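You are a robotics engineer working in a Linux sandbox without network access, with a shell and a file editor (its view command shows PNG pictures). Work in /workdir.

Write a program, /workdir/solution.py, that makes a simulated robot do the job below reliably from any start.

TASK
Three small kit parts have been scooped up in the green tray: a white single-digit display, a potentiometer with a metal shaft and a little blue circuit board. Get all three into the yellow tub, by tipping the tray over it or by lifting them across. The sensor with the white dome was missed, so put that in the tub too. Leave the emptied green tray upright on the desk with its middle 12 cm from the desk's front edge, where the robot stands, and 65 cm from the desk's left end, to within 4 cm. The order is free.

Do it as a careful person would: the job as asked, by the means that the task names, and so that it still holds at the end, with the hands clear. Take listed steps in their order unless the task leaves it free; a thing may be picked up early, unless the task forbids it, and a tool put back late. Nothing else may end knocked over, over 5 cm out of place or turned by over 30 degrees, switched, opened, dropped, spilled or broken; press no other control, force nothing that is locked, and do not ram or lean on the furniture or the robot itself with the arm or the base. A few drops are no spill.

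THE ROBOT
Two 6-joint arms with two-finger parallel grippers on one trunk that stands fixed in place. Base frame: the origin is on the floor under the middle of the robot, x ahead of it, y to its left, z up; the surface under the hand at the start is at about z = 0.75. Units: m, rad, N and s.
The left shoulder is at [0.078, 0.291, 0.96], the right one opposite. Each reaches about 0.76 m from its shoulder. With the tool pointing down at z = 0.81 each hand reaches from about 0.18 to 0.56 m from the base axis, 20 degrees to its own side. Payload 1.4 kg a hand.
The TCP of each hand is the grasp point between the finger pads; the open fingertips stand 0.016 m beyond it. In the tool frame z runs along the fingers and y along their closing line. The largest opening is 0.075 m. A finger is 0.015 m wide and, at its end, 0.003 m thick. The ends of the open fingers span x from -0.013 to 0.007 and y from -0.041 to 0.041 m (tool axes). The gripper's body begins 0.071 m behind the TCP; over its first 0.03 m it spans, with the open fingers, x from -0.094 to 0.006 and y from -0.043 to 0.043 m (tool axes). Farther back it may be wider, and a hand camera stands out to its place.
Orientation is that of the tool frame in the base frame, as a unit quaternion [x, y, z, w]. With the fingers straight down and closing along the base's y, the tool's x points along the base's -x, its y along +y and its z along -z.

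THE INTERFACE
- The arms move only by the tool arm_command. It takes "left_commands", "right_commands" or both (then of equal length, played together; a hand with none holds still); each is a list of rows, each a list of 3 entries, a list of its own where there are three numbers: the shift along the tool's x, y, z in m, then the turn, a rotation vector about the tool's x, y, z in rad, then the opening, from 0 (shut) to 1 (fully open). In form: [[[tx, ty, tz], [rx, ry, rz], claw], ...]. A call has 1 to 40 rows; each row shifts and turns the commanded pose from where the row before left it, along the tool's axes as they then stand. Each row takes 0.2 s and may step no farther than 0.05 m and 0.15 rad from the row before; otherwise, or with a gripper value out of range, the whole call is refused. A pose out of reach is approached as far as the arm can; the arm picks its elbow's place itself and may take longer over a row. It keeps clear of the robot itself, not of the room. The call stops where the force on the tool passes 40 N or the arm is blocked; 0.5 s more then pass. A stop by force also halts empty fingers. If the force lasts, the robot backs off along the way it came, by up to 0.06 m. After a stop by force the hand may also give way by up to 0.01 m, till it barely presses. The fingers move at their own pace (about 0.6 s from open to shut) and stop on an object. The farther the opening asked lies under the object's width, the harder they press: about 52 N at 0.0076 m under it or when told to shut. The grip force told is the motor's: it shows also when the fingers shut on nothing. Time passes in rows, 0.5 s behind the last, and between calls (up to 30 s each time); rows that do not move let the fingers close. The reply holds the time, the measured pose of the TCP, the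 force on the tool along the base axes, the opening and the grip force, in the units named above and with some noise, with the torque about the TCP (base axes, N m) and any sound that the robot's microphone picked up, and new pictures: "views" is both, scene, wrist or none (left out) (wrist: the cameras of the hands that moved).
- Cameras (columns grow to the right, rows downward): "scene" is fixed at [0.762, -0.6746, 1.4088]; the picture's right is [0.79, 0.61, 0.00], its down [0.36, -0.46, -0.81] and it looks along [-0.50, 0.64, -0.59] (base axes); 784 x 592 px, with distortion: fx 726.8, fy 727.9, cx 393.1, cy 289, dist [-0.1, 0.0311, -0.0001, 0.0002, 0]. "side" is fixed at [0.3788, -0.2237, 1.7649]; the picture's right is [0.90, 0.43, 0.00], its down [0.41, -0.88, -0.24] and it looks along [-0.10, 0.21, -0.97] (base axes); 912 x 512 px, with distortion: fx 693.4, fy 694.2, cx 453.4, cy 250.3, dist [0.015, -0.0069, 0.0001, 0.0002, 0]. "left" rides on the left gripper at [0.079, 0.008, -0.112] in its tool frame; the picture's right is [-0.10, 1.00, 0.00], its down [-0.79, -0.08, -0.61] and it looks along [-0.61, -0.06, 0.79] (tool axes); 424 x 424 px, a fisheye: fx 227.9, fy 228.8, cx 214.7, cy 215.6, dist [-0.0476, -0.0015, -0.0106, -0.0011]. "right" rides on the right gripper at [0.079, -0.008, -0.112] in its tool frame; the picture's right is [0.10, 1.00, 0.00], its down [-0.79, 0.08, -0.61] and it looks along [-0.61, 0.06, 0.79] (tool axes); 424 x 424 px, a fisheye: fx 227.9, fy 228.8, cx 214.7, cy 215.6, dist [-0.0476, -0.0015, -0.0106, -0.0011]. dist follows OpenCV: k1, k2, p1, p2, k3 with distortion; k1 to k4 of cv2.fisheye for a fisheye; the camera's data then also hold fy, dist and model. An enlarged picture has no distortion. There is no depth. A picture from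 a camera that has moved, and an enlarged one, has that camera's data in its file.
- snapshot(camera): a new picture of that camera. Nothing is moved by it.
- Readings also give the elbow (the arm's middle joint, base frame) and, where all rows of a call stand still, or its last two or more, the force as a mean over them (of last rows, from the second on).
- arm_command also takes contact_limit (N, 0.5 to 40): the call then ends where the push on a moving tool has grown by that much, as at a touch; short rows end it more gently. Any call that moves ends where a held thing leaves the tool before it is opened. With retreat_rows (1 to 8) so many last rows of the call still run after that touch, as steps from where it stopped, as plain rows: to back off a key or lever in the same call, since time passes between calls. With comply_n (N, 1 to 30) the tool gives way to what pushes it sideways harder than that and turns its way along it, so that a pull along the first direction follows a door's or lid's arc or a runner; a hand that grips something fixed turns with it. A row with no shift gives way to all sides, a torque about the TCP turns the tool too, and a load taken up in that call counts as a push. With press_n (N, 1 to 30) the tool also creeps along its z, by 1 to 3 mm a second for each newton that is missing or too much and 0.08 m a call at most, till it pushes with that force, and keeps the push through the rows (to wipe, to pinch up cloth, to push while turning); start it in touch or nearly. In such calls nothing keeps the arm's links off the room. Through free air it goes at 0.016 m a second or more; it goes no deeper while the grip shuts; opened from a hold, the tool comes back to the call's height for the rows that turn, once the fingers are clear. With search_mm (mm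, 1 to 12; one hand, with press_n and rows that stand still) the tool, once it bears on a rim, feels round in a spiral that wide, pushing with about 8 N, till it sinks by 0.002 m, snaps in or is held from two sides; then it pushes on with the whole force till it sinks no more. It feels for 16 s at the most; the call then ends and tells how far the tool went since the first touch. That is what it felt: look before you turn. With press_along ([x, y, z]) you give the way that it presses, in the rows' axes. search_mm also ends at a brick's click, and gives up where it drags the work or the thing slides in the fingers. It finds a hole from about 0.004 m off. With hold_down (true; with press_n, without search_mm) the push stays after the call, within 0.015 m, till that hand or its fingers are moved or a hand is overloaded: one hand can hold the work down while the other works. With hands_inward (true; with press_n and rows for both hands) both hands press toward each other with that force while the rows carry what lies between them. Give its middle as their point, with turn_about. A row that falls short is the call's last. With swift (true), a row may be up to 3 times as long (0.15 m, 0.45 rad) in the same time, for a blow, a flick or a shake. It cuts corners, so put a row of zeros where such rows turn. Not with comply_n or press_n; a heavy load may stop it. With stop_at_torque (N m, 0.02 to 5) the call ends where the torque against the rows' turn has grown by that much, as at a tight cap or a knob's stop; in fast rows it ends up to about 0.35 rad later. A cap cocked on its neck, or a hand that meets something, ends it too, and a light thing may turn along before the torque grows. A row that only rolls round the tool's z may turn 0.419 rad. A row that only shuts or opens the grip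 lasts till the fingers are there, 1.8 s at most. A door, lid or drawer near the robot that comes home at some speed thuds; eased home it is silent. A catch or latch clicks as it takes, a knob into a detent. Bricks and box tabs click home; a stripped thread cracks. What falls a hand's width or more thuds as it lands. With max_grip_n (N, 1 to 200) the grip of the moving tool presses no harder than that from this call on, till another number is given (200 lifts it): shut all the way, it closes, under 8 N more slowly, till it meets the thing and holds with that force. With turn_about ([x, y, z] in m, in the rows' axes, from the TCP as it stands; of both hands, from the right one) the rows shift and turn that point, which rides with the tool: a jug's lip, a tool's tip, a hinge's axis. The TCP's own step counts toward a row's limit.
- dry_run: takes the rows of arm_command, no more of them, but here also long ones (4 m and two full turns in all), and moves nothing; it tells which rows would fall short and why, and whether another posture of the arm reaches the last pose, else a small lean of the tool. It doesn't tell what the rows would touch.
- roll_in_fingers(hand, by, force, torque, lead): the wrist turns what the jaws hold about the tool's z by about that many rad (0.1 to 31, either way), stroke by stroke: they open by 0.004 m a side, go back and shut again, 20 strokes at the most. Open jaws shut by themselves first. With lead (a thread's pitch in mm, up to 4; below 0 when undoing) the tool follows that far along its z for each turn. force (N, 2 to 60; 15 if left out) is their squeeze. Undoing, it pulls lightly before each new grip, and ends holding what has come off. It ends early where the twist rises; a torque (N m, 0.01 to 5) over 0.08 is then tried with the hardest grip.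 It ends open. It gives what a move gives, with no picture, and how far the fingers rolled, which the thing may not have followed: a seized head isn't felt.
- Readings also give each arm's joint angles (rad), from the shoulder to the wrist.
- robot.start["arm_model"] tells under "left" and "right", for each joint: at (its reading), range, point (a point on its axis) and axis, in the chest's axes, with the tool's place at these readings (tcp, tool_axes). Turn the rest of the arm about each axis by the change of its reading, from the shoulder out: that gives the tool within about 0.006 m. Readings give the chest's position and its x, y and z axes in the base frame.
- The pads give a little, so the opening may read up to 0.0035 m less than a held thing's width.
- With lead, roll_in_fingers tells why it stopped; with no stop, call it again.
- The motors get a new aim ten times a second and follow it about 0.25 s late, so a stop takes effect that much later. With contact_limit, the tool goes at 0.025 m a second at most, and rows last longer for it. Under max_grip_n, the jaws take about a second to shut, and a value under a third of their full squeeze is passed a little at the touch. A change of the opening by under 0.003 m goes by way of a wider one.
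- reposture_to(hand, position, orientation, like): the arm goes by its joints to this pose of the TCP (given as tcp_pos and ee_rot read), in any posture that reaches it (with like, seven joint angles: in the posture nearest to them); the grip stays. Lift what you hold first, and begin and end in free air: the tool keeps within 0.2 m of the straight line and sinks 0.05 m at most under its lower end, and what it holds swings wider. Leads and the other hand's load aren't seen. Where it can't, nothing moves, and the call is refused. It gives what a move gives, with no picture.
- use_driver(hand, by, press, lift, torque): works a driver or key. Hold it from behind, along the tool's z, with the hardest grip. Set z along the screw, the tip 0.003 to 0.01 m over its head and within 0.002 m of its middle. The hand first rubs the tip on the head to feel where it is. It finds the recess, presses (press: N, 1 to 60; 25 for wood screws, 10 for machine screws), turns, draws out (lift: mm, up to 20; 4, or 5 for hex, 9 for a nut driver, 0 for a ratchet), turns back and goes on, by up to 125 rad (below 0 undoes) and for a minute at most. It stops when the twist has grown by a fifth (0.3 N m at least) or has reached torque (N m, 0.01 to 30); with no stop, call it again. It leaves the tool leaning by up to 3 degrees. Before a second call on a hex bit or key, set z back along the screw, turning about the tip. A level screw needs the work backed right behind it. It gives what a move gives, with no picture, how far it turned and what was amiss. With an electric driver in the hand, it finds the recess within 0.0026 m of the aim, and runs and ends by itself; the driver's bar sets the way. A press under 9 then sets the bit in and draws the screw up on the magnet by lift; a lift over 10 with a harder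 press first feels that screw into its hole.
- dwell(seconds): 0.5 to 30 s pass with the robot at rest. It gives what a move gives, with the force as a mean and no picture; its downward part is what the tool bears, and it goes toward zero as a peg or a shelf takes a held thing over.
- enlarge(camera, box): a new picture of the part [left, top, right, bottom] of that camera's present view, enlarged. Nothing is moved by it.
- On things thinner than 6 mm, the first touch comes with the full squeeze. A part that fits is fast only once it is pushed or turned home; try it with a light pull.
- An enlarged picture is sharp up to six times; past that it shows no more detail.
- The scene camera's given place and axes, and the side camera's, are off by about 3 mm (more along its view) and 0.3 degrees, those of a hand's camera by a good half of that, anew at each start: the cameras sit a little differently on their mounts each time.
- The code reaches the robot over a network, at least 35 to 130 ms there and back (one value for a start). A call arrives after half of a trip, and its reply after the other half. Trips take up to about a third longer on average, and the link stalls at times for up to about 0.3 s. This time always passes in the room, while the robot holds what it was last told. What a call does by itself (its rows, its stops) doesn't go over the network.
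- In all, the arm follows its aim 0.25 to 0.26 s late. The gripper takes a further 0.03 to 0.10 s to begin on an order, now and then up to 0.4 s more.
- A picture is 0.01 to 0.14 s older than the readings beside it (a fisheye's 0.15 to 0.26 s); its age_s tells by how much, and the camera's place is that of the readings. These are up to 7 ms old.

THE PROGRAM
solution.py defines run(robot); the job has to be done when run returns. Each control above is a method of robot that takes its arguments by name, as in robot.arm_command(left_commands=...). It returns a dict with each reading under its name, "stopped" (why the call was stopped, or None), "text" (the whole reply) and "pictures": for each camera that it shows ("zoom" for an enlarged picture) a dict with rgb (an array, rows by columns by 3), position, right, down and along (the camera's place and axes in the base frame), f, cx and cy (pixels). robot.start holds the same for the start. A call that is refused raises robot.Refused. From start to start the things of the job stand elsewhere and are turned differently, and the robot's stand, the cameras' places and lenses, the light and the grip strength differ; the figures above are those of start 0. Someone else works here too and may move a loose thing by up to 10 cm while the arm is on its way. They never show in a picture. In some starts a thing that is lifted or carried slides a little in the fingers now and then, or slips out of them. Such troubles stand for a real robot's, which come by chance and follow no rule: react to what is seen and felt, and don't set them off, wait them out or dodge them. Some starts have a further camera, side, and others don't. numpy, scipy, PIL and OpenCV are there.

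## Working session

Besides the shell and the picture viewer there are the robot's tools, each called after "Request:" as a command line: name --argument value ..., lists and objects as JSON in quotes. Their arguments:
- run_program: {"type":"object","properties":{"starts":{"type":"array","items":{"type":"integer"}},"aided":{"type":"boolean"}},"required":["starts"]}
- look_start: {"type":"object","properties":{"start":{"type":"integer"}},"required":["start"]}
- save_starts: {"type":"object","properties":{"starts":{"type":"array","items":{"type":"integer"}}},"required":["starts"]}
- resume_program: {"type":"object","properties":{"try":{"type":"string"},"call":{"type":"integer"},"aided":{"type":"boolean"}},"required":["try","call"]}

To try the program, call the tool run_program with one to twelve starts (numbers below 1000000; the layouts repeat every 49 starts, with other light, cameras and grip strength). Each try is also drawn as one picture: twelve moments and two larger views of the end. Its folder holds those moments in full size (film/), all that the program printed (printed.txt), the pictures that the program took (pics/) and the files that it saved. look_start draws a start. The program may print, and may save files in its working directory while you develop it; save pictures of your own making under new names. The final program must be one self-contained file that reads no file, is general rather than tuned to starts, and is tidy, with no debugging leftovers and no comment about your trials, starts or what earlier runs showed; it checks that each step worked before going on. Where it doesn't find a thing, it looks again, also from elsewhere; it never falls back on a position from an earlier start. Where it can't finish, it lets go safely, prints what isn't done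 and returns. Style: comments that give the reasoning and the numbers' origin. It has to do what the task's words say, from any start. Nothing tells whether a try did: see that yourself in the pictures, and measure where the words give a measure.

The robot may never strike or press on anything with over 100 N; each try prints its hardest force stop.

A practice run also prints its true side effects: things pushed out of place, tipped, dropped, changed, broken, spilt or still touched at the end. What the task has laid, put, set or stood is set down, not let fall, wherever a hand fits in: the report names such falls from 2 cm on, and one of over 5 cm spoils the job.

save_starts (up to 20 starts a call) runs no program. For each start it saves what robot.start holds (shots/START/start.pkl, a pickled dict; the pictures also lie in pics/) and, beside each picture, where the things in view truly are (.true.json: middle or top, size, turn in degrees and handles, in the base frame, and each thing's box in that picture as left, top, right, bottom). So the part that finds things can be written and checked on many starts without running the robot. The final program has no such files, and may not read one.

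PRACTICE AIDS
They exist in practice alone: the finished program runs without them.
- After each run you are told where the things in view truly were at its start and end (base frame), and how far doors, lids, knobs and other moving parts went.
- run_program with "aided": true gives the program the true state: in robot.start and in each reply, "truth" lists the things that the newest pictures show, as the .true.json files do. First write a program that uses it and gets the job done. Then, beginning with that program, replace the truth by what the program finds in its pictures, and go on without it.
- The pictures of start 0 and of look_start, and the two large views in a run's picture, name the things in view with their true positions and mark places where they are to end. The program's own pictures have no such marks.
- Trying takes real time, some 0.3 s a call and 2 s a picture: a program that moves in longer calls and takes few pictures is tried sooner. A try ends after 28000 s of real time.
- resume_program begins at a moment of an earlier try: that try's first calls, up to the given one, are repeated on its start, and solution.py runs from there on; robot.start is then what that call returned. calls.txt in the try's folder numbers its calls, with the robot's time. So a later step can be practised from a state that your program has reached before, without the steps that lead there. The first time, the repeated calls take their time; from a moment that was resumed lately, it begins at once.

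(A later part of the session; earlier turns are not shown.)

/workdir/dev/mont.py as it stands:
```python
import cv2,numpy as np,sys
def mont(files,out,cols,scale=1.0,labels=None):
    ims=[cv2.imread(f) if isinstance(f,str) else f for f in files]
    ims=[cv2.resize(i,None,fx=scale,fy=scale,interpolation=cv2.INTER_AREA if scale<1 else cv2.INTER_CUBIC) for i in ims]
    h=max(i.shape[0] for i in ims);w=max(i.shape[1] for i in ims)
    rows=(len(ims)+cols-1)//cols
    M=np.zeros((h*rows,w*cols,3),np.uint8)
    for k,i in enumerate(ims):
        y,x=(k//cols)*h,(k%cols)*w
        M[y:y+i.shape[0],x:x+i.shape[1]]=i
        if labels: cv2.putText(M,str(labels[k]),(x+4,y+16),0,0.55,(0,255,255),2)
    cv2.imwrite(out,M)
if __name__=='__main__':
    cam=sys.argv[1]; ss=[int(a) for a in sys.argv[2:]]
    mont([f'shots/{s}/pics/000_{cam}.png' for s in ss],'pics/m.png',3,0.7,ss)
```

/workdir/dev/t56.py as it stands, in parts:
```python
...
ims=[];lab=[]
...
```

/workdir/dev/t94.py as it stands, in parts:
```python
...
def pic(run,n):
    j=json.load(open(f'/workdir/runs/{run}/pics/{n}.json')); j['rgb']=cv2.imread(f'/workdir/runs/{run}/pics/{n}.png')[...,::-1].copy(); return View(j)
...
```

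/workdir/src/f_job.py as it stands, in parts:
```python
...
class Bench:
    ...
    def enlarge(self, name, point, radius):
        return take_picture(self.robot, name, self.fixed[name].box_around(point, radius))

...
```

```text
truly, at the end (base frame, m): motion sensor middle [0.359, 0.093, 0.768], turned -37.0 degrees; spent cell tub top [0.347, 0.085, 0.752], turned 135.0 degrees; motor driver board middle [0.361, 0.082, 0.758], turned -127.0 degrees; single-digit display middle [0.329, 0.099, 0.758], turned -127.0 degrees; potentiometer middle [0.357, 0.064, 0.767], turned 13.0 degrees; parts tray middle [0.336, 0.21, 0.762], turned -1.0 degrees; desk middle [0.7, -0.1, 0.375], turned -90.0 degrees; fan rig switch middle [0.549, -0.57, 0.779], slid to 0.0 (shut 0.0, open 0.008); speed knob middle [0.545, -0.656, 0.782], turned to 0.0 degrees (shut 0.0, open 270.0); fan rig shaft middle [0.588, -0.624, 0.821], turned to 0.0 degrees (shut 0.0, open 360.0); fan rig middle [0.57, -0.61, 0.783], turned -90.0 degrees; fresh alkaline cell middle [0.607, -0.39, 0.761], turned -90.0 degrees
truly, parts that move: fan rig switch slides from 0 (shut) to 8 (open) mm: 0 at the start, 0 to 0 on the way, 0 at the end; remote nine key slides from 0 (shut) to 0 (open) mm: -0 at the start, -0 to -0 on the way, -0 at the end; remote hash key slides from 0 (shut) to 0 (open) mm: -0 at the start, -0 to -0 on the way, -0 at the end; remote five key slides from 0 (shut) to 0 (open) mm: -0 at the start, -0 to -0 on the way, -0 at the end; remote eight key slides from 0 (shut) to 0 (open) mm: -0 at the start, -0 to -0 on the way, -0 at the end; kit box lid turns from 0 (shut) to 186 (open) degrees: 186 at the start, 186 to 186 on the way, 186 at the end; remote zero key slides from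 0 (shut) to 0 (open) mm: -0 at the start, -0 to -0 on the way, -0 at the end; remote four key slides from 0 (shut) to 0 (open) mm: -0 at the start, -0 to -0 on the way, -0 at the end
Done.

start 3016: the program ran to its end; ended at 333 s after 194 calls; force stops 0; side effects: none; picture: runs/055_start3016/film.png
truly, at the start (base frame, m): motion sensor middle [0.619, -0.107, 0.764], turned -34.0 degrees; spent cell tub top [0.322, -0.052, 0.752], turned 4.0 degrees; motor driver board middle [0.437, 0.1, 0.76], turned -90.0 degrees; single-digit display middle [0.375, 0.097, 0.759], turned -90.0 degrees; potentiometer middle [0.406, 0.105, 0.762], turned -90.0 degrees; parts tray middle [0.392, 0.11, 0.763], turned 0.0 degrees; desk middle [0.65, -0.2, 0.375], turned -90.0 degrees; spent cell tub middle [0.322, -0.052, 0.775], turned 4.0 degrees; sealed character display pack middle [0.479, -0.215, 0.761], turned 0.0 degrees; sealed controller board pack middle [0.536, -0.11, 0.76], turned 0.0 degrees; ultrasonic sensor middle [0.546, -0.159, 0.759], turned -105.0 degrees; sealed diode pack middle [0.553, -0.199, 0.758], turned 0.0 degrees; jumper wire middle [0.534, -0.029, 0.755], turned 0.0 degrees; jumper wire middle [0.538, -0.026, 0.755], turned 0.0 degrees; rainbow ribbon cable middle [0.567, -0.017, 0.766], turned 0.0 degrees; left kit box clip middle [0.557, 0.261, 0.766], turned to 80.0 degrees (shut 0.0, open 80.0)
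truly, at the end (base frame, m): motion sensor middle [0.306, -0.049, 0.77], turned -89.0 degrees; spent cell tub top [0.322, -0.052, 0.752], turned 4.0 degrees; motor driver board middle [0.344, -0.05, 0.766], turned -85.0 degrees; single-digit display middle [0.326, -0.03, 0.758], turned -175.0 degrees; potentiometer middle [0.323, -0.056, 0.76], turned -172.0 degrees; parts tray middle [0.281, 0.105, 0.762], turned 0.0 degrees; desk middle [0.65, -0.2, 0.375], turned -90.0 degrees; fan rig switch middle [0.499, -0.67, 0.779], slid to 0.0 (shut 0.0, open 0.008); remote six key middle [0.509, -0.342, 0.759], slid to -0.0 (shut 0.0, open 0.0); pliers middle [0.492, 0.66, 0.758], turned -98.0 degrees; remote nine key middle [0.506, -0.332, 0.759], slid to -0.0 (shut 0.0, open 0.0); remote up key middle [0.528, -0.378, 0.759], slid to -0.0 (shut 0.0, open 0.0); remote ok key middle [0.526, -0.368, 0.759], slid to -0.0 (shut 0.0, open 0.0); remote hash key middle [0.504, -0.323, 0.759], slid to -0.0 (shut 0.0, open 0.0); remote down key middle [0.523, -0.359, 0.759], slid to -0.0 (shut 0.0, open 0.0); sleeved remote control middle [0.519, -0.344, 0.756], turned -168.0 degrees
truly, parts that move: left kit box clip turns from 0 (shut) to 80 (open) degrees: 80 at the start, 80 to 80 on the way, 80 at the end; remote hash key slides from 0 (shut) to 0 (open) mm: -0 at the start, -0 to -0 on the way, -0 at the end; fan rig switch slides from 0 (shut) to 8 (open) mm: 0 at the start, 0 to 0 on the way, 0 at the end; remote six key slides from 0 (shut) to 0 (open) mm: -0 at the start, -0 to -0 on the way, -0 at the end; remote nine key slides from 0 (shut) to 0 (open) mm: -0 at the start, -0 to -0 on the way, -0 at the end; remote up key slides from 0 (shut) to 0 (open) mm: -0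 at the start, -0 to -0 on the way, -0 at the end; remote ok key slides from 0 (shut) to 0 (open) mm: -0 at the start, -0 to -0 on the way, -0 at the end; remote down key slides from 0 (shut) to 0 (open) mm: -0 at the start, -0 to -0 on the way, -0 at the end
Done.

start 3019: the program ran to its end; ended at 333 s after 209 calls; force stops 0; side effects: none; picture: runs/055_start3019/film.png
truly, at the start (base frame, m): motion sensor middle [0.669, -0.057, 0.764], turned -34.0 degrees; spent cell tub top [0.329, 0.008, 0.752], turned -139.0 degrees; motor driver board middle [0.487, 0.15, 0.76], turned -90.0 degrees; single-digit display middle [0.425, 0.147, 0.759], turned -90.0 degrees; potentiometer middle [0.456, 0.155, 0.762], turned -90.0 degrees; parts tray middle [0.442, 0.16, 0.763], turned 0.0 degrees; desk middle [0.7, -0.15, 0.375], turned -90.0 degrees; spent cell tub middle [0.329, 0.008, 0.775], turned -139.0 degrees; sleeved remote control middle [0.57, -0.294, 0.756], turned -168.0 degrees; fan rig switch middle [0.549, -0.62, 0.779], slid to 0.0 (shut 0.0, open 0.008); fresh alkaline cell middle [0.607, -0.44, 0.761], turned -90.0 degrees; fresh alkaline cell middle [0.624, -0.44, 0.761], turned -90.0 degrees; kit box lid middle [0.642, 0.214, 0.772], turned to 186.0 degrees (shut 0.0, open 186.0); fresh alkaline cell middle [0.641, -0.44, 0.761], turned -90.0 degrees; sealed character display pack middle [0.529, -0.165, 0.761], turned 0.0 degrees; fan rig shaft middle [0.588, -0.674, 0.821], turned to 0.0 degrees (shut 0.0, open 360.0)
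truly, at the end (base frame, m): motion sensor middle [0.343, 0.021, 0.77], turned -55.0 degrees; spent cell tub top [0.331, 0.004, 0.752], turned -140.0 degrees; motor driver board middle [0.348, -0.009, 0.758], turned -140.0 degrees; single-digit display middle [0.335, 0.015, 0.758], turned -98.0 degrees; potentiometer middle [0.326, 0.001, 0.76], turned -151.0 degrees; parts tray middle [0.337, 0.137, 0.762], turned 0.0 degrees; desk middle [0.7, -0.15, 0.375], turned -90.0 degrees; fan rig switch middle [0.549, -0.62, 0.779], slid to 0.0 (shut 0.0, open 0.008); speed knob middle [0.545, -0.706, 0.782], turned to 0.0 degrees (shut 0.0, open 270.0); fan rig shaft middle [0.588, -0.674, 0.821], turned to 0.0 degrees (shut 0.0, open 360.0); fan rig middle [0.57, -0.66, 0.783], turned -90.0 degrees; fresh alkaline cell middle [0.607, -0.44, 0.761], turned -90.0 degrees; pliers middle [0.542, 0.71, 0.758], turned -98.0 degrees; sleeved remote control middle [0.57, -0.294, 0.756], turned -168.0 degrees
truly, parts that move: fan rig switch slides from 0 (shut) to 8 (open) mm: 0 at the start, 0 to 0 on the way, 0 at the end; kit box lid turns from 0 (shut) to 186 (open) degrees: 186 at the start, 186 to 186 on the way, 186 at the end; fan rig shaft turns from 0 (shut) to 360 (open) degrees: 0 at the start, 0 to 0 on the way, 0 at the end; speed knob turns from 0 (shut) to 270 (open) degrees: 0 at the start, 0 to 0 on the way, 0 at the end; left kit box clip turns from 0 (shut) to 80 (open) degrees: 80 at the start, 80 to 80 on the way, 80 at the end; potentiometer shaft turns from 0 (shut) to 300 (open) degrees: 0 at the start, 0 to 0 on the way, 0 at the end; remote hash key slides from 0 (shut) to 0 (open) mm: -0 at the start, -0 to -0 on the way, -0 at the end; contact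 spring slides from 0 (shut) to 8 (open) mm: -0 at the start, -0 to -0 on the way, -0 at the end
Done.

start 3022: the program ran to its end; ended at 347 s after 198 calls; force stops 0; side effects: none; picture: runs/055_start3022/film.png
truly, at the start (base frame, m): motion sensor middle [0.433, -0.443, 0.764], turned -79.0 degrees; spent cell tub top [0.213, -0.139, 0.752], turned -64.0 degrees; motor driver board middle [0.45, -0.167, 0.76], turned -135.0 degrees; single-digit display middle [0.404, -0.126, 0.759], turned -135.0 degrees; potentiometer middle [0.432, -0.142, 0.762], turned -135.0 degrees; parts tray middle [0.426, -0.129, 0.763], turned -45.0 degrees; desk middle [0.389, -0.53, 0.375], turned -135.0 degrees; sealed controller board pack middle [0.372, -0.385, 0.76], turned -45.0 degrees; spent cell tub middle [0.213, -0.139, 0.775], turned -64.0 degrees; sealed character display pack middle [0.258, -0.42, 0.761], turned -45.0 degrees; jumper wire middle [0.427, -0.327, 0.755], turned -45.0 degrees; ultrasonic sensor middle [0.345, -0.427, 0.759], turned -150.0 degrees; jumper wire middle [0.433, -0.328, 0.755], turned -45.0 degrees; rainbow ribbon cable middle [0.459, -0.343, 0.766], turned -45.0 degrees; sealed diode pack middle [0.321, -0.461, 0.758], turned -45.0 degrees; clear kit box middle [0.476, -0.333, 0.77], turned -52.0 degrees
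truly, at the end (base frame, m): motion sensor middle [0.231, -0.155, 0.765], turned 166.0 degrees; spent cell tub top [0.212, -0.138, 0.752], turned -64.0 degrees; motor driver board middle [0.219, -0.135, 0.758], turned 127.0 degrees; single-digit display middle [0.201, -0.115, 0.759], turned 52.0 degrees; potentiometer middle [0.215, -0.127, 0.763], turned -113.0 degrees; parts tray middle [0.343, -0.072, 0.762], turned -45.0 degrees; desk middle [0.389, -0.53, 0.375], turned -135.0 degrees; remote hash key middle [0.199, -0.514, 0.759], slid to -0.0 (shut 0.0, open 0.0); remote zero key middle [0.208, -0.52, 0.759], slid to -0.0 (shut 0.0, open 0.0); zip bag with a servo middle [0.286, -0.524, 0.76], turned -45.0 degrees; sleeved remote control middle [0.195, -0.54, 0.756], turned 147.0 degrees; sealed character display pack middle [0.258, -0.42, 0.761], turned -45.0 degrees; zip bag with a motor middle [0.245, -0.581, 0.76], turned -45.0 degrees; sealed diode pack middle [0.321, -0.461, 0.758], turned -45.0 degrees; propeller middle [0.34, -0.492, 0.757], turned -45.0 degrees; ultrasonic sensor middle [0.345, -0.427, 0.759], turned -150.0 degrees
truly, parts that move: remote hash key slides from 0 (shut) to 0 (open) mm: -0 at the start, -0 to -0 on the way, -0 at the end; remote zero key slides from 0 (shut) to 0 (open) mm: -0 at the start, -0 to -0 on the way, -0 at the end; remote star key slides from 0 (shut) to 0 (open) mm: -0 at the start, -0 to -0 on the way, -0 at the end; remote nine key slides from 0 (shut) to 0 (open) mm: -0 at the start, -0 to -0 on the way, -0 at the end; remote eight key slides from 0 (shut) to 0 (open) mm: -0 at the start, -0 to -0 on the way, -0 at the end; remote three key slides from 0 (shut) to 0 (open) mm: -0 at the start, -0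 to -0 on the way, -0 at the end; remote one key slides from 0 (shut) to 0 (open) mm: -0 at the start, -0 to -0 on the way, -0 at the end; remote down key slides from 0 (shut) to 0 (open) mm: -0 at the start, -0 to -0 on the way, -0 at the end
Done.

start 3023: the program ran to its end; ended at 352 s after 206 calls; force stops 0; side effects: none; picture: runs/055_start3023/film.png
truly, at the start (base frame, m): motion sensor middle [0.669, -0.007, 0.764], turned -34.0 degrees; spent cell tub top [0.347, -0.007, 0.752], turned 161.0 degrees; motor driver board middle [0.487, 0.2, 0.76], turned -90.0 degrees; single-digit display middle [0.425, 0.197, 0.759], turned -90.0 degrees; potentiometer middle [0.456, 0.205, 0.762], turned -90.0 degrees; parts tray middle [0.443, 0.21, 0.763], turned 0.0 degrees; desk middle [0.7, -0.1, 0.375], turned -90.0 degrees; potentiometer shaft middle [0.468, 0.2, 0.762], turned to 0.0 degrees (shut 0.0, open 300.0); remote right key middle [0.565, -0.27, 0.759], slid to -0.0 (shut 0.0, open 0.0); remote three key middle [0.561, -0.252, 0.759], slid to -0.0 (shut 0.0, open 0.0); remote six key middle [0.559, -0.242, 0.759], slid to -0.0 (shut 0.0, open 0.0); spent cell tub middle [0.347, -0.007, 0.775], turned 161.0 degrees; remote up key middle [0.579, -0.278, 0.759], slid to -0.0 (shut 0.0, open 0.0); remote nine key middle [0.556, -0.232, 0.759], slid to -0.0 (shut 0.0, open 0.0); remote ok key middle [0.576, -0.268, 0.759], slid to -0.0 (shut 0.0, open 0.0); remote down key middle [0.574, -0.259, 0.759], slid to -0.0 (shut 0.0, open 0.0)
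truly, at the end (base frame, m): motion sensor middle [0.352, -0.005, 0.772], turned -39.0 degrees; spent cell tub top [0.347, -0.007, 0.752], turned 162.0 degrees; motor driver board middle [0.351, -0.001, 0.762], turned -129.0 degrees; single-digit display middle [0.323, 0.003, 0.758], turned -109.0 degrees; potentiometer middle [0.366, -0.023, 0.76], turned -147.0 degrees; parts tray middle [0.331, 0.202, 0.762], turned -1.0 degrees; desk middle [0.7, -0.1, 0.375], turned -90.0 degrees; speed knob middle [0.545, -0.656, 0.782], turned to 0.0 degrees (shut 0.0, open 270.0); fan rig middle [0.57, -0.61, 0.783], turned -90.0 degrees; fresh alkaline cell middle [0.607, -0.39, 0.761], turned -90.0 degrees
truly, parts that move: potentiometer shaft turns from 0 (shut) to 300 (open) degrees: 0 at the start, 0 to 0 on the way, 0 at the end; remote right key slides from 0 (shut) to 0 (open) mm: -0 at the start, -0 to -0 on the way, -0 at the end; remote three key slides from 0 (shut) to 0 (open) mm: -0 at the start, -0 to -0 on the way, -0 at the end; remote six key slides from 0 (shut) to 0 (open) mm: -0 at the start, -0 to -0 on the way, -0 at the end; remote up key slides from 0 (shut) to 0 (open) mm: -0 at the start, -0 to -0 on the way, -0 at the end; remote nine key slides from 0 (shut) to 0 (open) mm: -0 at the start, -0 to -0 on the way, -0 at the end; remote ok key slides from 0 (shut) to 0 (open) mm: -0 at the start, -0 to -0 on the way, -0 at the end; remote down key slides from 0 (shut) to 0 (open) mm: -0 at the start, -0 to -0 on the way, -0 at the end
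Done.

start 3029: the program ran to its end; ended at 421 s after 246 calls; force stops 0; side effects: none; picture: runs/055_start3029/film.png
truly, at the start (base frame, m): motion sensor middle [0.645, -0.231, 0.764], turned -79.0 degrees; spent cell tub top [0.386, 0.062, 0.752], turned -16.0 degrees; motor driver board middle [0.662, 0.045, 0.76], turned -135.0 degrees; single-digit display middle [0.617, 0.086, 0.759], turned -135.0 degrees; potentiometer middle [0.644, 0.07, 0.762], turned -135.0 degrees; parts tray middle [0.638, 0.083, 0.763], turned -45.0 degrees; desk middle [0.601, -0.318, 0.375], turned -135.0 degrees; fresh alkaline cell middle [0.331, -0.458, 0.761], turned -135.0 degrees; fresh alkaline cell middle [0.343, -0.47, 0.761], turned -135.0 degrees; fresh alkaline cell middle [0.355, -0.482, 0.761], turned -135.0 degrees; fresh alkaline cell middle [0.367, -0.494, 0.761], turned -135.0 degrees; tray of fresh cells middle [0.361, -0.488, 0.76], turned -135.0 degrees; fan rig switch middle [0.162, -0.544, 0.779], slid to 0.0 (shut 0.0, open 0.008); fresh alkaline cell middle [0.379, -0.506, 0.761], turned -135.0 degrees; fan rig shaft middle [0.151, -0.61, 0.821], turned to 0.0 degrees (shut 0.0, open 360.0); fresh alkaline cell middle [0.391, -0.518, 0.761], turned -135.0 degrees
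truly, at the end (base frame, m): motion sensor middle [0.381, 0.042, 0.77], turned -23.0 degrees; spent cell tub top [0.386, 0.062, 0.752], turned -16.0 degrees; motor driver board middle [0.395, 0.063, 0.758], turned -117.0 degrees; single-digit display middle [0.371, 0.069, 0.758], turned -107.0 degrees; potentiometer middle [0.396, 0.065, 0.767], turned 5.0 degrees; parts tray middle [0.558, 0.154, 0.762], turned -45.0 degrees; desk middle [0.601, -0.318, 0.375], turned -135.0 degrees; fan rig shaft middle [0.151, -0.61, 0.821], turned to 0.0 degrees (shut 0.0, open 360.0); fan rig switch middle [0.162, -0.544, 0.779], slid to 0.0 (shut 0.0, open 0.008); fresh alkaline cell middle [0.331, -0.458, 0.761], turned -135.0 degrees; fresh alkaline cell middle [0.343, -0.47, 0.761], turned -135.0 degrees; fan rig middle [0.148, -0.587, 0.783], turned -135.0 degrees; fresh alkaline cell middle [0.355, -0.482, 0.761], turned -135.0 degrees; fresh alkaline cell middle [0.367, -0.494, 0.761], turned -135.0 degrees; tray of fresh cells middle [0.361, -0.488, 0.76], turned -135.0 degrees; speed knob middle [0.098, -0.602, 0.782], turned to 0.0 degrees (shut 0.0, open 270.0)
truly, parts that move: fan rig switch slides from 0 (shut) to 8 (open) mm: 0 at the start, 0 to 0 on the way, 0 at the end; fan rig shaft turns from 0 (shut) to 360 (open) degrees: 0 at the start, 0 to 0 on the way, 0 at the end; speed knob turns from 0 (shut) to 270 (open) degrees: 0 at the start, 0 to 0 on the way, 0 at the end; potentiometer shaft turns from 0 (shut) to 300 (open) degrees: 0 at the start, 0 to 0.6 on the way, 0.6 at the end; contact spring slides from 0 (shut) to 8 (open) mm: -0 at the start, -0 to -0 on the way, -0 at the end
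Trouble in deliver: the left arm was stopped: stopped in row 14 (left hand): the held thing left the tool; the commanded pose is now the measured one
Done.

start 3031: the program ran to its end; ended at 375 s after 218 calls; force stops 0; side effects: none; picture: runs/055_start3031/film.png
truly, at the start (base frame, m): motion sensor middle [0.619, -0.107, 0.764], turned -34.0 degrees; spent cell tub top [0.229, -0.106, 0.752], turned -90.0 degrees; motor driver board middle [0.437, 0.1, 0.76], turned -90.0 degrees; single-digit display middle [0.375, 0.097, 0.759], turned -90.0 degrees; potentiometer middle [0.406, 0.105, 0.762], turned -90.0 degrees; parts tray middle [0.392, 0.11, 0.763], turned 0.0 degrees; desk middle [0.65, -0.2, 0.375], turned -90.0 degrees; potentiometer shaft middle [0.418, 0.1, 0.762], turned to 0.0 degrees (shut 0.0, open 300.0); sleeved remote control middle [0.519, -0.344, 0.756], turned -168.0 degrees; fresh alkaline cell middle [0.557, -0.49, 0.761], turned -90.0 degrees; fresh alkaline cell middle [0.574, -0.49, 0.761], turned -90.0 degrees; fan rig switch middle [0.499, -0.67, 0.779], slid to 0.0 (shut 0.0, open 0.008); sealed character display pack middle [0.479, -0.215, 0.761], turned 0.0 degrees; spent cell tub middle [0.229, -0.106, 0.775], turned -90.0 degrees; fresh alkaline cell middle [0.591, -0.49, 0.761], turned -90.0 degrees; zip bag with a motor middle [0.584, -0.337, 0.76], turned 0.0 degrees
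truly, at the end (base frame, m): motion sensor middle [0.253, -0.104, 0.768], turned -112.0 degrees; spent cell tub top [0.229, -0.107, 0.752], turned -90.0 degrees; motor driver board middle [0.245, -0.126, 0.763], turned 71.0 degrees; single-digit display middle [0.207, -0.116, 0.758], turned -1.0 degrees; potentiometer middle [0.232, -0.099, 0.76], turned 147.0 degrees; parts tray middle [0.297, 0.1, 0.762], turned 0.0 degrees; desk middle [0.65, -0.2, 0.375], turned -90.0 degrees; pliers middle [0.492, 0.66, 0.758], turned -98.0 degrees; fan rig switch middle [0.499, -0.67, 0.779], slid to 0.0 (shut 0.0, open 0.008); sleeved remote control middle [0.519, -0.344, 0.756], turned -168.0 degrees; fresh alkaline cell middle [0.557, -0.49, 0.761], turned -90.0 degrees; fresh alkaline cell middle [0.574, -0.49, 0.761], turned -90.0 degrees; spent cell tub middle [0.229, -0.107, 0.775], turned -90.0 degrees; fresh alkaline cell middle [0.591, -0.49, 0.761], turned -90.0 degrees; potentiometer shaft middle [0.221, -0.106, 0.76], turned to 0.0 degrees (shut 0.0, open 300.0); fan rig middle [0.52, -0.71, 0.783], turned -90.0 degrees
truly, parts that move: potentiometer shaft turns from 0 (shut) to 300 (open) degrees: 0 at the start, 0 to 0 on the way, 0 at the end; fan rig switch slides from 0 (shut) to 8 (open) mm: 0 at the start, 0 to 0 on the way, 0 at the end; speed knob turns from 0 (shut) to 270 (open) degrees: 0 at the start, 0 to 0 on the way, 0 at the end; kit box lid turns from 0 (shut) to 186 (open) degrees: 186 at the start, 186 to 186 on the way, 186 at the end; right kit box clip turns from 0 (shut) to 80 (open) degrees: 80 at the start, 80 to 80 on the way, 80 at the end; left kit box clip turns from 0 (shut) to 80 (open) degrees: 80 at the start, 80 to 80 on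 the way, 80 at the end; fan rig shaft turns from 0 (shut) to 360 (open) degrees: 0 at the start, 0 to 0 on the way, 0 at the end; remote right key slides from 0 (shut) to 0 (open) mm: -0 at the start, -0 to -0 on the way, -0 at the end
Done.

start 3033: the program ran to its end; ended at 371 s after 217 calls; force stops 0; side effects: none; picture: runs/055_start3033/film.png
truly, at the start (base frame, m): motion sensor middle [0.669, -0.107, 0.764], turned -34.0 degrees; spent cell tub top [0.418, -0.09, 0.752], turned 177.0 degrees; motor driver board middle [0.487, 0.1, 0.76], turned -90.0 degrees; single-digit display middle [0.425, 0.097, 0.759], turned -90.0 degrees; potentiometer middle [0.456, 0.105, 0.762], turned -90.0 degrees; parts tray middle [0.442, 0.11, 0.763], turned 0.0 degrees; desk middle [0.7, -0.2, 0.375], turned -90.0 degrees; spent cell tub middle [0.418, -0.09, 0.775], turned 177.0 degrees; remote six key middle [0.559, -0.342, 0.759], slid to -0.0 (shut 0.0, open 0.0); remote nine key middle [0.556, -0.332, 0.759], slid to -0.0 (shut 0.0, open 0.0); remote hash key middle [0.554, -0.323, 0.759], slid to -0.0 (shut 0.0, open 0.0); remote five key middle [0.569, -0.34, 0.759], slid to -0.0 (shut 0.0, open 0.0); remote eight key middle [0.567, -0.33, 0.759], slid to -0.0 (shut 0.0, open 0.0); sleeved remote control middle [0.569, -0.344, 0.756], turned -168.0 degrees; remote zero key middle [0.565, -0.321, 0.759], slid to -0.0 (shut 0.0, open 0.0); remote one key middle [0.583, -0.348, 0.759], slid to -0.0 (shut 0.0, open 0.0)
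truly, at the end (base frame, m): motion sensor middle [0.422, -0.067, 0.77], turned -1.0 degrees; spent cell tub top [0.418, -0.09, 0.752], turned 177.0 degrees; motor driver board middle [0.416, -0.111, 0.766], turned -5.0 degrees; single-digit display middle [0.407, -0.087, 0.758], turned -98.0 degrees; potentiometer middle [0.43, -0.088, 0.76], turned -88.0 degrees; parts tray middle [0.325, 0.1, 0.762], turned 2.0 degrees; desk middle [0.7, -0.2, 0.375], turned -90.0 degrees; fan rig switch middle [0.549, -0.67, 0.779], slid to 0.0 (shut 0.0, open 0.008); remote six key middle [0.559, -0.342, 0.759], slid to -0.0 (shut 0.0, open 0.0); remote nine key middle [0.556, -0.332, 0.759], slid to -0.0 (shut 0.0, open 0.0); pliers middle [0.542, 0.66, 0.758], turned -98.0 degrees; remote hash key middle [0.554, -0.323, 0.759], slid to -0.0 (shut 0.0, open 0.0); remote five key middle [0.569, -0.34, 0.759], slid to -0.0 (shut 0.0, open 0.0); sleeved remote control middle [0.569, -0.344, 0.756], turned -168.0 degrees; remote eight key middle [0.567, -0.33, 0.759], slid to -0.0 (shut 0.0, open 0.0); remote zero key middle [0.565, -0.321, 0.759], slid to -0.0 (shut 0.0, open 0.0)
truly, parts that move: remote six key slides from 0 (shut) to 0 (open) mm: -0 at the start, -0 to -0 on the way, -0 at the end; remote nine key slides from 0 (shut) to 0 (open) mm: -0 at the start, -0 to -0 on the way, -0 at the end; remote hash key slides from 0 (shut) to 0 (open) mm: -0 at the start, -0 to -0 on the way, -0 at the end; remote five key slides from 0 (shut) to 0 (open) mm: -0 at the start, -0 to -0 on the way, -0 at the end; remote eight key slides from 0 (shut) to 0 (open) mm: -0 at the start, -0 to -0 on the way, -0 at the end; remote zero key slides from 0 (shut) to 0 (open) mm: -0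 at the start, -0 to -0 on the way, -0 at the end; remote one key slides from 0 (shut) to 0 (open) mm: -0 at the start, -0 to -0 on the way, -0 at the end; remote four key slides from 0 (shut) to 0 (open) mm: -0 at the start, -0 to -0 on the way, -0 at the end
Done.

start 3036: the program ran to its end; ended at 1705 s after 1103 calls; force stops 0; side effects: none; picture: runs/055_start3036/film.png
truly, at the start (base frame, m): motion sensor middle [0.719, -0.057, 0.764], turned -34.0 degrees; spent cell tub top [0.384, -0.038, 0.752], turned 51.0 degrees; motor driver board middle [0.537, 0.15, 0.76], turned -90.0 degrees; single-digit display middle [0.475, 0.147, 0.759], turned -90.0 degrees; potentiometer middle [0.506, 0.155, 0.762], turned -90.0 degrees; parts tray middle [0.492, 0.16, 0.763], turned 0.0 degrees; desk middle [0.75, -0.15, 0.375], turned -90.0 degrees; spent cell tub middle [0.384, -0.038, 0.775], turned 51.0 degrees; left kit box clip middle [0.657, 0.311, 0.766], turned to 80.0 degrees (shut 0.0, open 80.0); fan rig switch middle [0.599, -0.62, 0.779], slid to 0.0 (shut 0.0, open 0.008); sleeved remote control middle [0.62, -0.294, 0.756], turned -168.0 degrees; kit box lid middle [0.692, 0.214, 0.772], turned to 186.0 degrees (shut 0.0, open 186.0); fresh alkaline cell middle [0.657, -0.44, 0.761], turned -90.0 degrees; jumper wire middle [0.634, 0.021, 0.755], turned 0.0 degrees; jumper wire middle [0.638, 0.024, 0.755], turned 0.0 degrees; fresh alkaline cell middle [0.674, -0.44, 0.761], turned -90.0 degrees
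truly, at the end (base frame, m): motion sensor middle [0.726, -0.052, 0.763], turned 140.0 degrees; spent cell tub top [0.384, -0.038, 0.752], turned 51.0 degrees; motor driver board middle [0.387, -0.043, 0.758], turned -130.0 degrees; single-digit display middle [0.368, -0.022, 0.758], turned -130.0 degrees; potentiometer middle [0.395, -0.02, 0.762], turned -101.0 degrees; parts tray middle [0.403, 0.147, 0.762], turned 1.0 degrees; desk middle [0.75, -0.15, 0.375], turned -90.0 degrees; fan rig switch middle [0.599, -0.62, 0.779], slid to 0.0 (shut 0.0, open 0.008)
truly, parts that move: left kit box clip turns from 0 (shut) to 80 (open) degrees: 80 at the start, 80 to 80 on the way, 80 at the end; fan rig switch slides from 0 (shut) to 8 (open) mm: 0 at the start, 0 to 0 on the way, 0 at the end; kit box lid turns from 0 (shut) to 186 (open) degrees: 186 at the start, 186 to 186 on the way, 186 at the end; potentiometer shaft turns from 0 (shut) to 300 (open) degrees: 0 at the start, 0 to 0 on the way, 0 at the end; contact spring slides from 0 (shut) to 8 (open) mm: -0 at the start, -0 to -0 on the way, -0 at the end; right kit box clip turns from 0 (shut) to 80 (open) degrees: 80 at the start, 80 to 80 on the way, 80 at the end; flux remover spray trigger turns from 0 (shut) to 20 (open) degrees: -0 at the start, -0 to -0 on the way, -0 at the end
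Trouble in take_sensor: the right arm was stopped: stopped in row 3 (right hand): the held thing left the tool; the commanded pose is now the measured one
Trouble in take_sensor: the sensor is not where it seemed to be
Trouble in fetch_sensor: the right hand did not come into line
Trouble in fetch_sensor: the right hand did not come into line
Trouble in fetch_sensor: what looked like a dropped thing is none
Trouble in fetch_sensor: what looked like a dropped thing is none
Trouble in fetch_sensor: what looked like a dropped thing is none
Trouble in fetch_sensor: what looked like a dropped thing is none
Trouble in take_sensor: the sensor was not found
Trouble in take_sensor: the sensor was not found
Trouble in take_sensor: the sensor was not found
Trouble in take_sensor: the sensor was not found
Not done: the sensor was not seen to reach the tub
```

```bash
cd /workdir; cat dev/t94.py | head -30; grep -n "left the tool" runs/055_start3036/calls.txt | cut -c1-300; sed -n 150,200p runs/055_start3036/calls.txt | cut -c1-260; ls runs/055_start3036/pics | grep png | sed -n 60,130p | tr '\n' ' '
```

```text
from data import *
from d_plan import *
def pic(run,n):
    j=json.load(open(f'/workdir/runs/{run}/pics/{n}.json')); j['rgb']=cv2.imread(f'/workdir/runs/{run}/pics/{n}.png')[...,::-1].copy(); return View(j)
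if __name__=='__main__':
    run='049_start2019'; ch=Chart((.6,-.07),.14,.0004); out=[]
    z=pic(run,'241_zoom'); 
    for n in('205_side','226_side','262_side'):
        v=pic(run,n); im=np.stack([v.sample(np.float32(v.rgb[...,k]),ch.at(.757)) for k in(2,1,0)],-1).astype(np.uint8).copy()
        i=ch.index(z.position); cv2.circle(im,(int(i[1]),int(i[0])),25,(0,255,255),1)
        out.append(im[::-1,::-1])
    cv2.imwrite('/tmp/a.png',np.hstack(out))
150 240.2 s arm_command
151 244.4 s arm_command
152 245.5 s dwell
153 245.6 s enlarge
154 249.5 s arm_command
155 250.6 s dwell
156 250.6 s enlarge
157 255.9 s arm_command
158 256.0 s snapshot
159 256.1 s snapshot
160 257.4 s enlarge
161 257.9 s enlarge
162 264.8 s enlarge
163 270.1 s snapshot
164 270.3 s snapshot
165 271.8 s enlarge
166 272.4 s enlarge
167 274.1 s arm_command
168 275.2 s dwell
169 275.2 s enlarge
170 281.0 s arm_command
171 282.1 s dwell
172 282.2 s enlarge
173 284.2 s dwell
174 284.3 s snapshot
175 287.3 s arm_command
176 288.4 s dwell
177 288.5 s enlarge
178 290.8 s dwell
179 290.9 s snapshot
180 297.2 s arm_command
181 297.3 s snapshot
182 297.4 s snapshot
183 298.9 s enlarge
184 299.4 s enlarge
185 305.1 s arm_command
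186 306.2 s dwell
187 306.3 s enlarge
188 311.4 s arm_command
189 312.5 s dwell
190 312.6 s enlarge
191 316.9 s arm_command
192 318.6 s arm_command
193 319.7 s dwell
194 319.8 s enlarge
195 321.2 s arm_command
196 322.5 s arm_command
197 324.7 s arm_command
198 326.1 s arm_command
199 327.3 s arm_command
200 328.5 s arm_command
1050_zoom.png 1052_zoom.png 1054_zoom.png 1057_left.png 1059_zoom.png 1061_zoom.png 1063_zoom.png 1065_zoom.png 1067_zoom.png 1071_right.png 1073_zoom.png 1075_zoom.png 1077_zoom.png 1079_zoom.png 1081_zoom.png 1085_right.png 1087_zoom.png 1089_zoom.png 1091_zoom.png 1093_zoom.png 1095_zoom.png 1098_right.png 1100_zoom.png 1102_zoom.png 1104_zoom.png 1106_zoom.png 1108_zoom.png 110_zoom.png 1111_right.png 1113_zoom.png 1115_zoom.png 1117_zoom.png 1119_zoom.png 1121_zoom.png 1124_right.png 1126_zoom.png 1128_right.png 1130_zoom.png 1132_zoom.png 1134_zoom.png 1137_right.png 1139_zoom.png 113_zoom.png 1142_zoom.png 1144_zoom.png 1146_zoom.png 1148_zoom.png 1150_side.png 1151_scene.png 1152_zoom.png 1153_zoom.png 1154_side.png 1155_scene.png 1156_zoom.png 1157_zoom.png 117_zoom.png 132_zoom.png 145_zoom.png 149_zoom.png 152_zoom.png 166_zoom.png 181_zoom.png 184_zoom.png 186_side.png 187_scene.png 188_zoom.png 189_zoom.png 190_zoom.png 191_side.png 193_scene.png 194_zoom.png 
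```

View /workdir/runs/055_start3036/film.png

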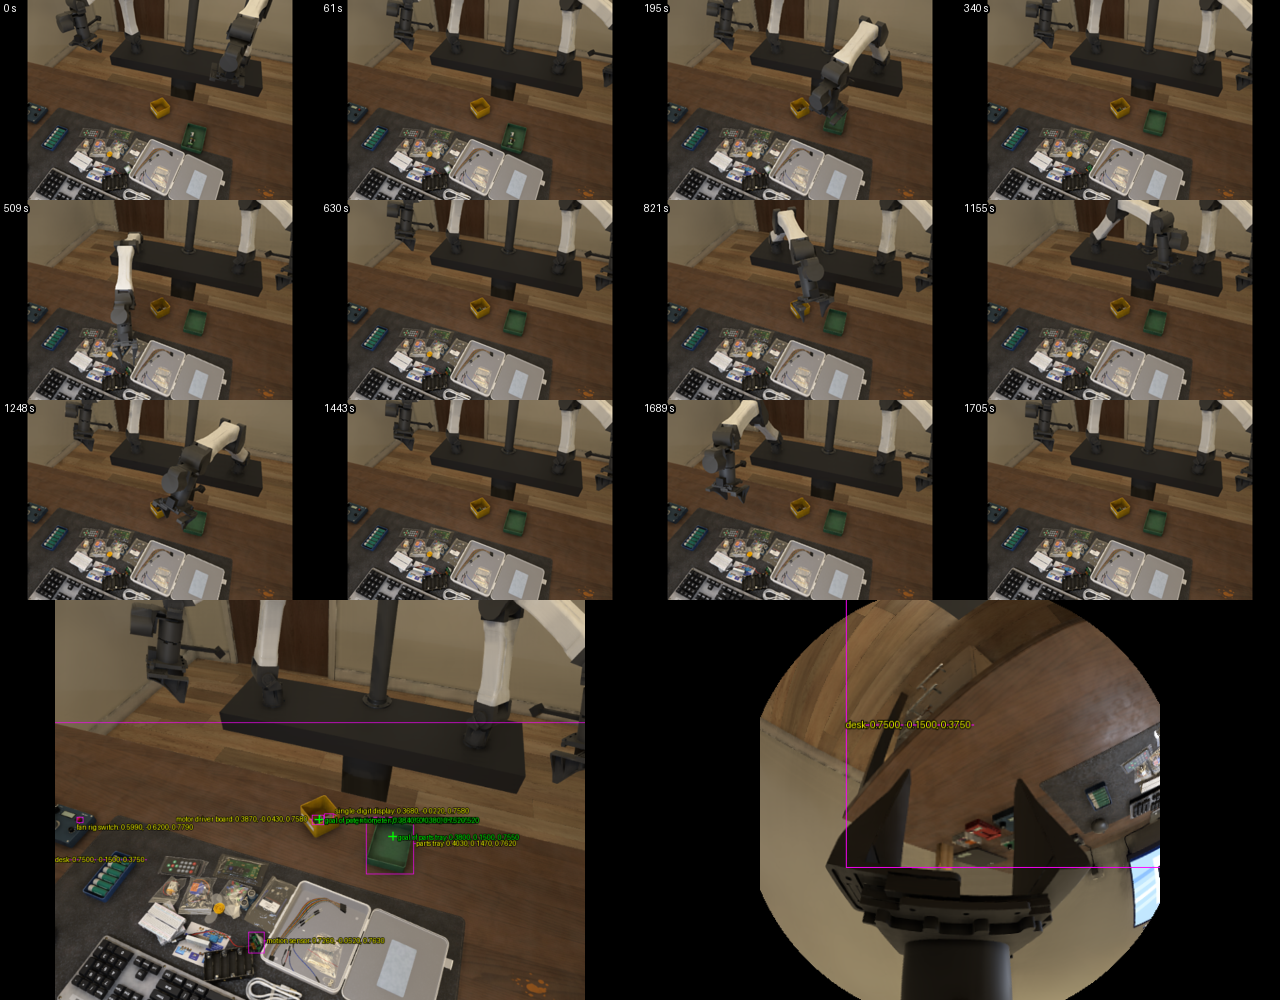

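```bash
cd /workdir; sed -n 200,225p runs/055_start3036/calls.txt | cut -c1-260 | tr '\n' ';'; echo; ls runs/055_start3036/pics | grep png | sort -n | awk -F_ '$1>205 && $1<330' | tr '\n' ' '; cat dev/data.py
```

```text
200 328.5 s arm_command;201 330.1 s arm_command;202 331.9 s arm_command;203 333.5 s arm_command;204 339.4 s arm_command;205 339.5 s snapshot;206 339.6 s snapshot;207 341.0 s enlarge;208 341.6 s enlarge;209 346.9 s arm_command;210 347.9 s dwell;211 348.0 s enlarge;212 355.1 s arm_command;213 356.2 s dwell;214 356.3 s enlarge;215 362.8 s arm_command;216 362.9 s snapshot;217 363.0 s snapshot;218 364.9 s enlarge;219 365.4 s enlarge;220 370.1 s arm_command;221 371.2 s dwell;222 371.3 s enlarge;223 376.8 s arm_command;224 376.9 s snapshot;225 377.0 s snapshot;
207_zoom.png 209_right.png 211_side.png 212_scene.png 213_zoom.png 214_zoom.png 217_zoom.png 220_zoom.png 225_zoom.png 237_side.png 238_scene.png 239_zoom.png 240_zoom.png 243_zoom.png 246_zoom.png 249_side.png 250_scene.png 251_zoom.png 252_zoom.png 255_zoom.png 257_side.png 258_scene.png 259_zoom.png 260_zoom.png 263_zoom.png 265_zoom.png 268_zoom.png 272_zoom.png 275_zoom.png 278_zoom.png 308_side.png 309_scene.png 310_zoom.png 311_zoom.png 314_zoom.png 316_side.png 317_scene.png 318_zoom.png 319_zoom.png 322_zoom.png 324_zoom.png 327_zoom.png import sys,json,pickle,glob; sys.path.insert(0,'/workdir/src'); sys.path.insert(0,'/workdir/dev')
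import numpy as np,cv2
from mont import mont
np.set_printoptions(suppress=True,linewidth=200,precision=4)
def start(s): return pickle.load(open(f'/workdir/shots/{s}/start.pkl','rb'))
def truth(s):
    T={}
    for f in glob.glob(f'/workdir/shots/{s}/pics/*.true.json'):
        d=json.load(open(f))
        for t in (d if isinstance(d,list) else d.get('things',d.get('truth'))): T.setdefault(t['name'],dict(t,c=np.array(t.get('centre',t.get('top')))))
    return T
def deskf(T):
    d=T['desk']; a=np.radians(d['yaw']+90); R=np.array([[np.cos(a),-np.sin(a),0],[np.sin(a),np.cos(a),0],[0,0,1]])
    return lambda x,y,z=.75: np.stack(np.broadcast_arrays(np.asarray(x)-.65,np.asarray(y)+.2,z),-1)@R.T+[d['c'][0],d['c'][1],0]
def logs(pattern,tag=''):
    from a_geom import View
    for f in sorted(glob.glob(f'/workdir/runs/{pattern}/log.pkl')):
        for e in pickle.load(open(f,'rb')):
            if e['tag'].startswith(tag):
                v=View.__new__(View); v.__dict__.update(e['view']); v.rgb=cv2.imdecode(e['png'],1); v.hand=cv2.imdecode(e['hand'],0).astype(np.float32) if 'hand' in e else np.zeros(v.rgb.shape[:2],np.float32); e['v']=v; e['run']=f.split('/')[-2]; yield e
```

```bash
cd /workdir/dev; python - <<'E'
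from t94 import *
run='055_start3036'; ims=[];lab=[]
for n in(217,220,225,240,243,246,255,263,265,268,272,275):
    v=pic(run,f'{n}_zoom'); i=v.rgb[...,::-1]; k=400/max(i.shape[:2]); i=cv2.resize(i,None,fx=k,fy=k,interpolation=cv2.INTER_AREA)
    if v.position[2]<1.3: i=i[::-1,::-1]
    ims.append(np.ascontiguousarray(i)); lab.append('%d %s'%(n,v.position.round(3)))
mont(ims,'/tmp/a.png',4,1.0,lab)
E
```

```text
(no output)
```

View /tmp/a.png

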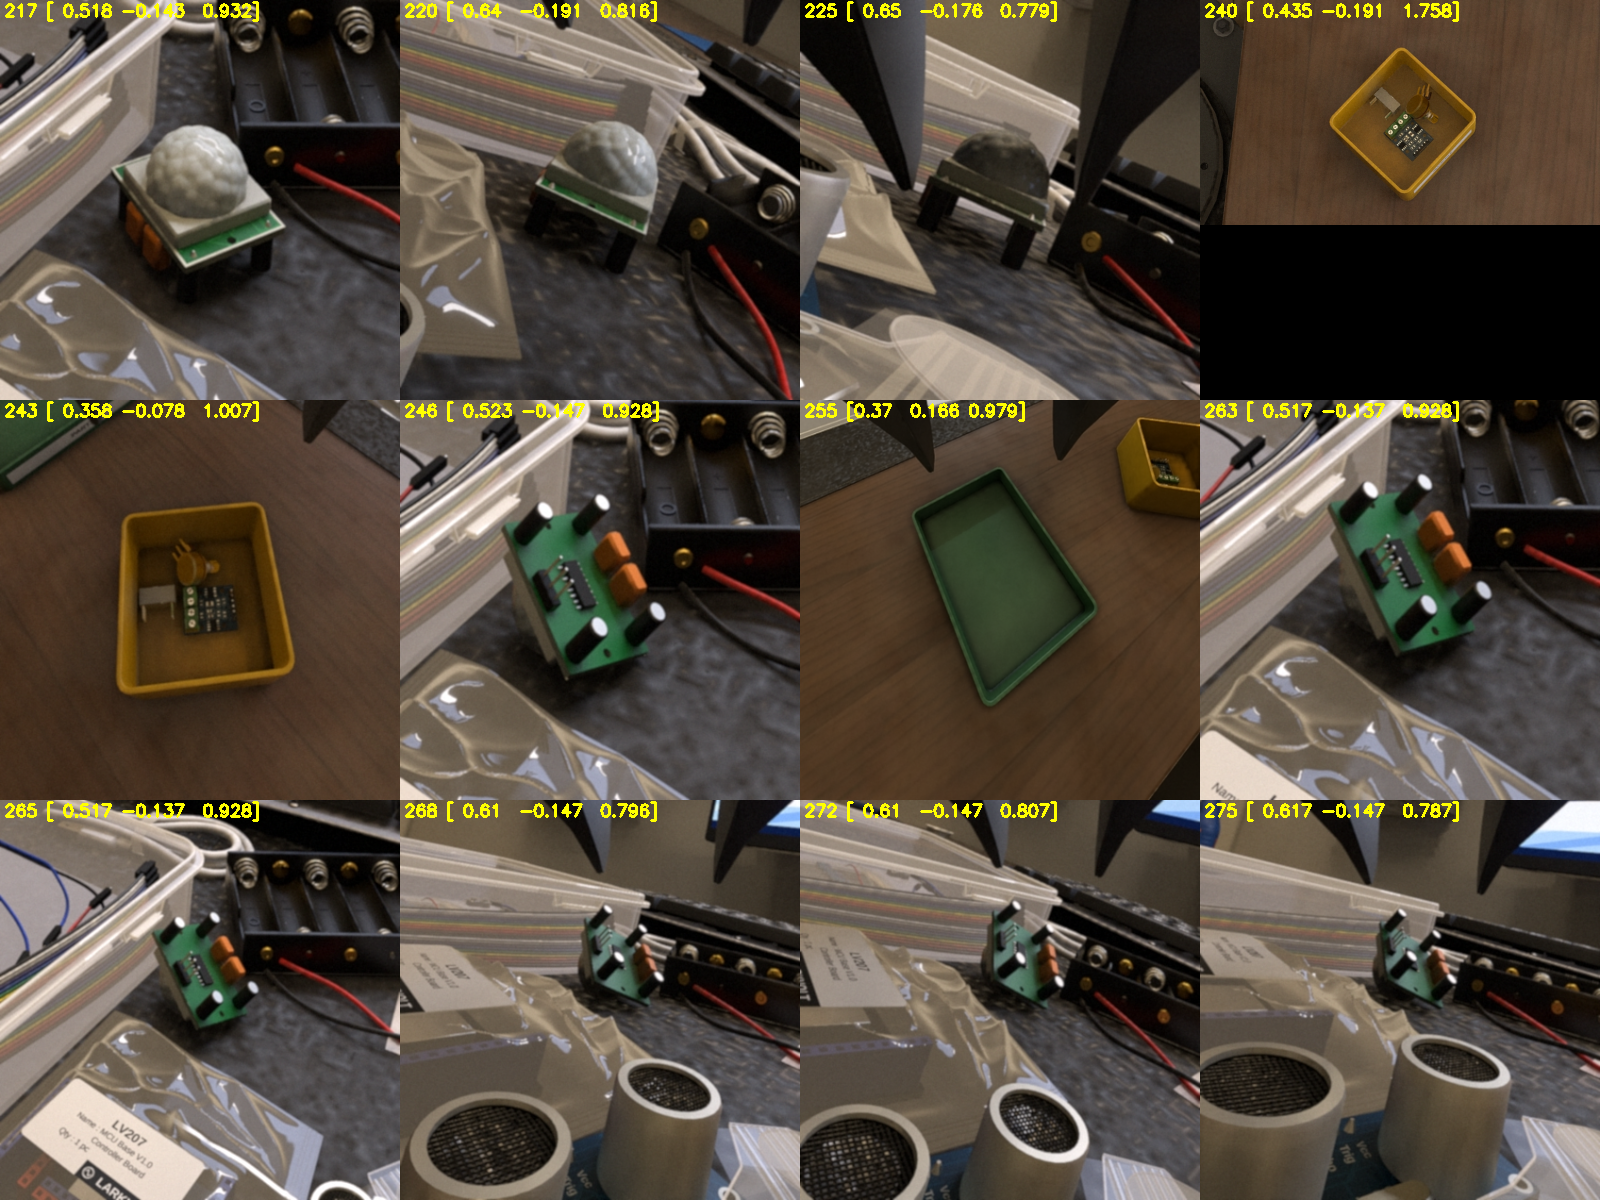

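```bash
cd /workdir; cat > solution.py <<'E'
def run(robot):
    import numpy as np
    r=robot.start
    print({k:r[k] for k in r if k.startswith('right') and 'joint' not in k}, r['stopped'])
    r=robot.snapshot(camera='right'); r=robot.enlarge(camera='right',box=[130,90,300,260])
    print([t for t in r['truth'] if 'motion' in t['name']])
E
sed -n 60,150p runs/055_start3029/calls.txt | cut -d' ' -f1,2,4 | tr '\n' ';'; ls runs/055_start3029/pics | grep png | sort -n | tr '\n' ' '
```

```text
60 85.0 arm_command;61 86.3 arm_command;62 88.1 arm_command;63 90.0 arm_command;64 92.9 arm_command;65 94.0 dwell;66 94.1 enlarge;67 101.8 arm_command;68 102.9 dwell;69 103.1 enlarge;70 111.6 arm_command;71 112.7 dwell;72 112.8 enlarge;73 114.6 arm_command;74 116.1 arm_command;75 119.0 arm_command;76 120.5 arm_command;77 122.7 arm_command;78 126.9 arm_command;79 128.1 dwell;80 128.2 enlarge;81 129.6 arm_command;82 130.6 arm_command;83 131.6 arm_command;84 132.7 arm_command;85 135.3 arm_command;86 136.4 arm_command;87 137.5 arm_command;88 139.3 arm_command;89 141.6 arm_command;90 144.1 arm_command;91 145.3 dwell;92 145.4 enlarge;93 149.0 arm_command;94 150.2 dwell;95 150.3 enlarge;96 157.3 arm_command;97 158.4 dwell;98 158.5 enlarge;99 160.3 arm_command;100 161.3 arm_command;101 162.8 arm_command;102 163.8 arm_command;103 164.9 arm_command;104 165.9 arm_command;105 168.6 arm_command;106 170.0 arm_command;107 172.0 arm_command;108 176.1 arm_command;109 177.2 dwell;110 177.4 enlarge;111 178.9 arm_command;112 179.9 arm_command;113 182.4 arm_command;114 183.4 arm_command;115 184.4 arm_command;116 186.3 arm_command;117 188.5 arm_command;118 191.3 arm_command;119 192.4 dwell;120 192.6 enlarge;121 196.0 arm_command;122 197.2 dwell;123 197.3 enlarge;124 203.5 arm_command;125 204.7 dwell;126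 204.8 enlarge;127 207.2 arm_command;128 208.7 arm_command;129 209.8 arm_command;130 210.8 arm_command;131 212.3 arm_command;132 213.4 arm_command;133 214.4 arm_command;134 215.4 arm_command;135 218.1 arm_command;136 219.5 arm_command;137 221.6 arm_command;138 227.2 arm_command;139 228.8 arm_command;140 234.7 arm_command;141 234.8 snapshot;142 235.0 snapshot;143 235.8 enlarge;144 236.5 enlarge;145 241.8 arm_command;146 242.9 dwell;147 243.1 enlarge;148 246.7 arm_command;149 247.8 dwell;150 248.0 enlarge;000_left.png 000_right.png 000_scene.png 000_side.png 004_side.png 005_scene.png 006_zoom.png 007_zoom.png 008_side.png 009_scene.png 010_zoom.png 011_zoom.png 014_zoom.png 018_zoom.png 020_left.png 024_zoom.png 026_left.png 029_side.png 030_scene.png 031_zoom.png 032_zoom.png 036_left.png 038_left.png 040_zoom.png 044_left.png 046_left.png 048_zoom.png 051_side.png 052_scene.png 053_zoom.png 054_zoom.png 058_zoom.png 062_zoom.png 078_zoom.png 082_zoom.png 086_zoom.png 096_zoom.png 110_zoom.png 113_zoom.png 117_zoom.png 131_zoom.png 142_zoom.png 146_zoom.png 149_zoom.png 167_side.png 168_scene.png 169_zoom.png 170_zoom.png 173_zoom.png 177_zoom.png 179_side.png 180_scene.png 181_zoom.png 182_zoom.png 186_zoom.png 189_zoom.png 200_zoom.png 208_zoom.png 211_side.png 212_scene.png 213_zoom.png 214_zoom.png 215_zoom.png 216_side.png 217_scene.png 218_zoom.png 219_zoom.png 222_zoom.png 225_zoom.png 227_right.png 231_zoom.png 233_right.png 235_side.png 236_scene.png 237_zoom.png 238_zoom.png 241_zoom.png 244_zoom.png 254_zoom.png 264_zoom.png 275_zoom.png 278_side.png 279_scene.png 280_zoom.png 281_zoom.png 
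```

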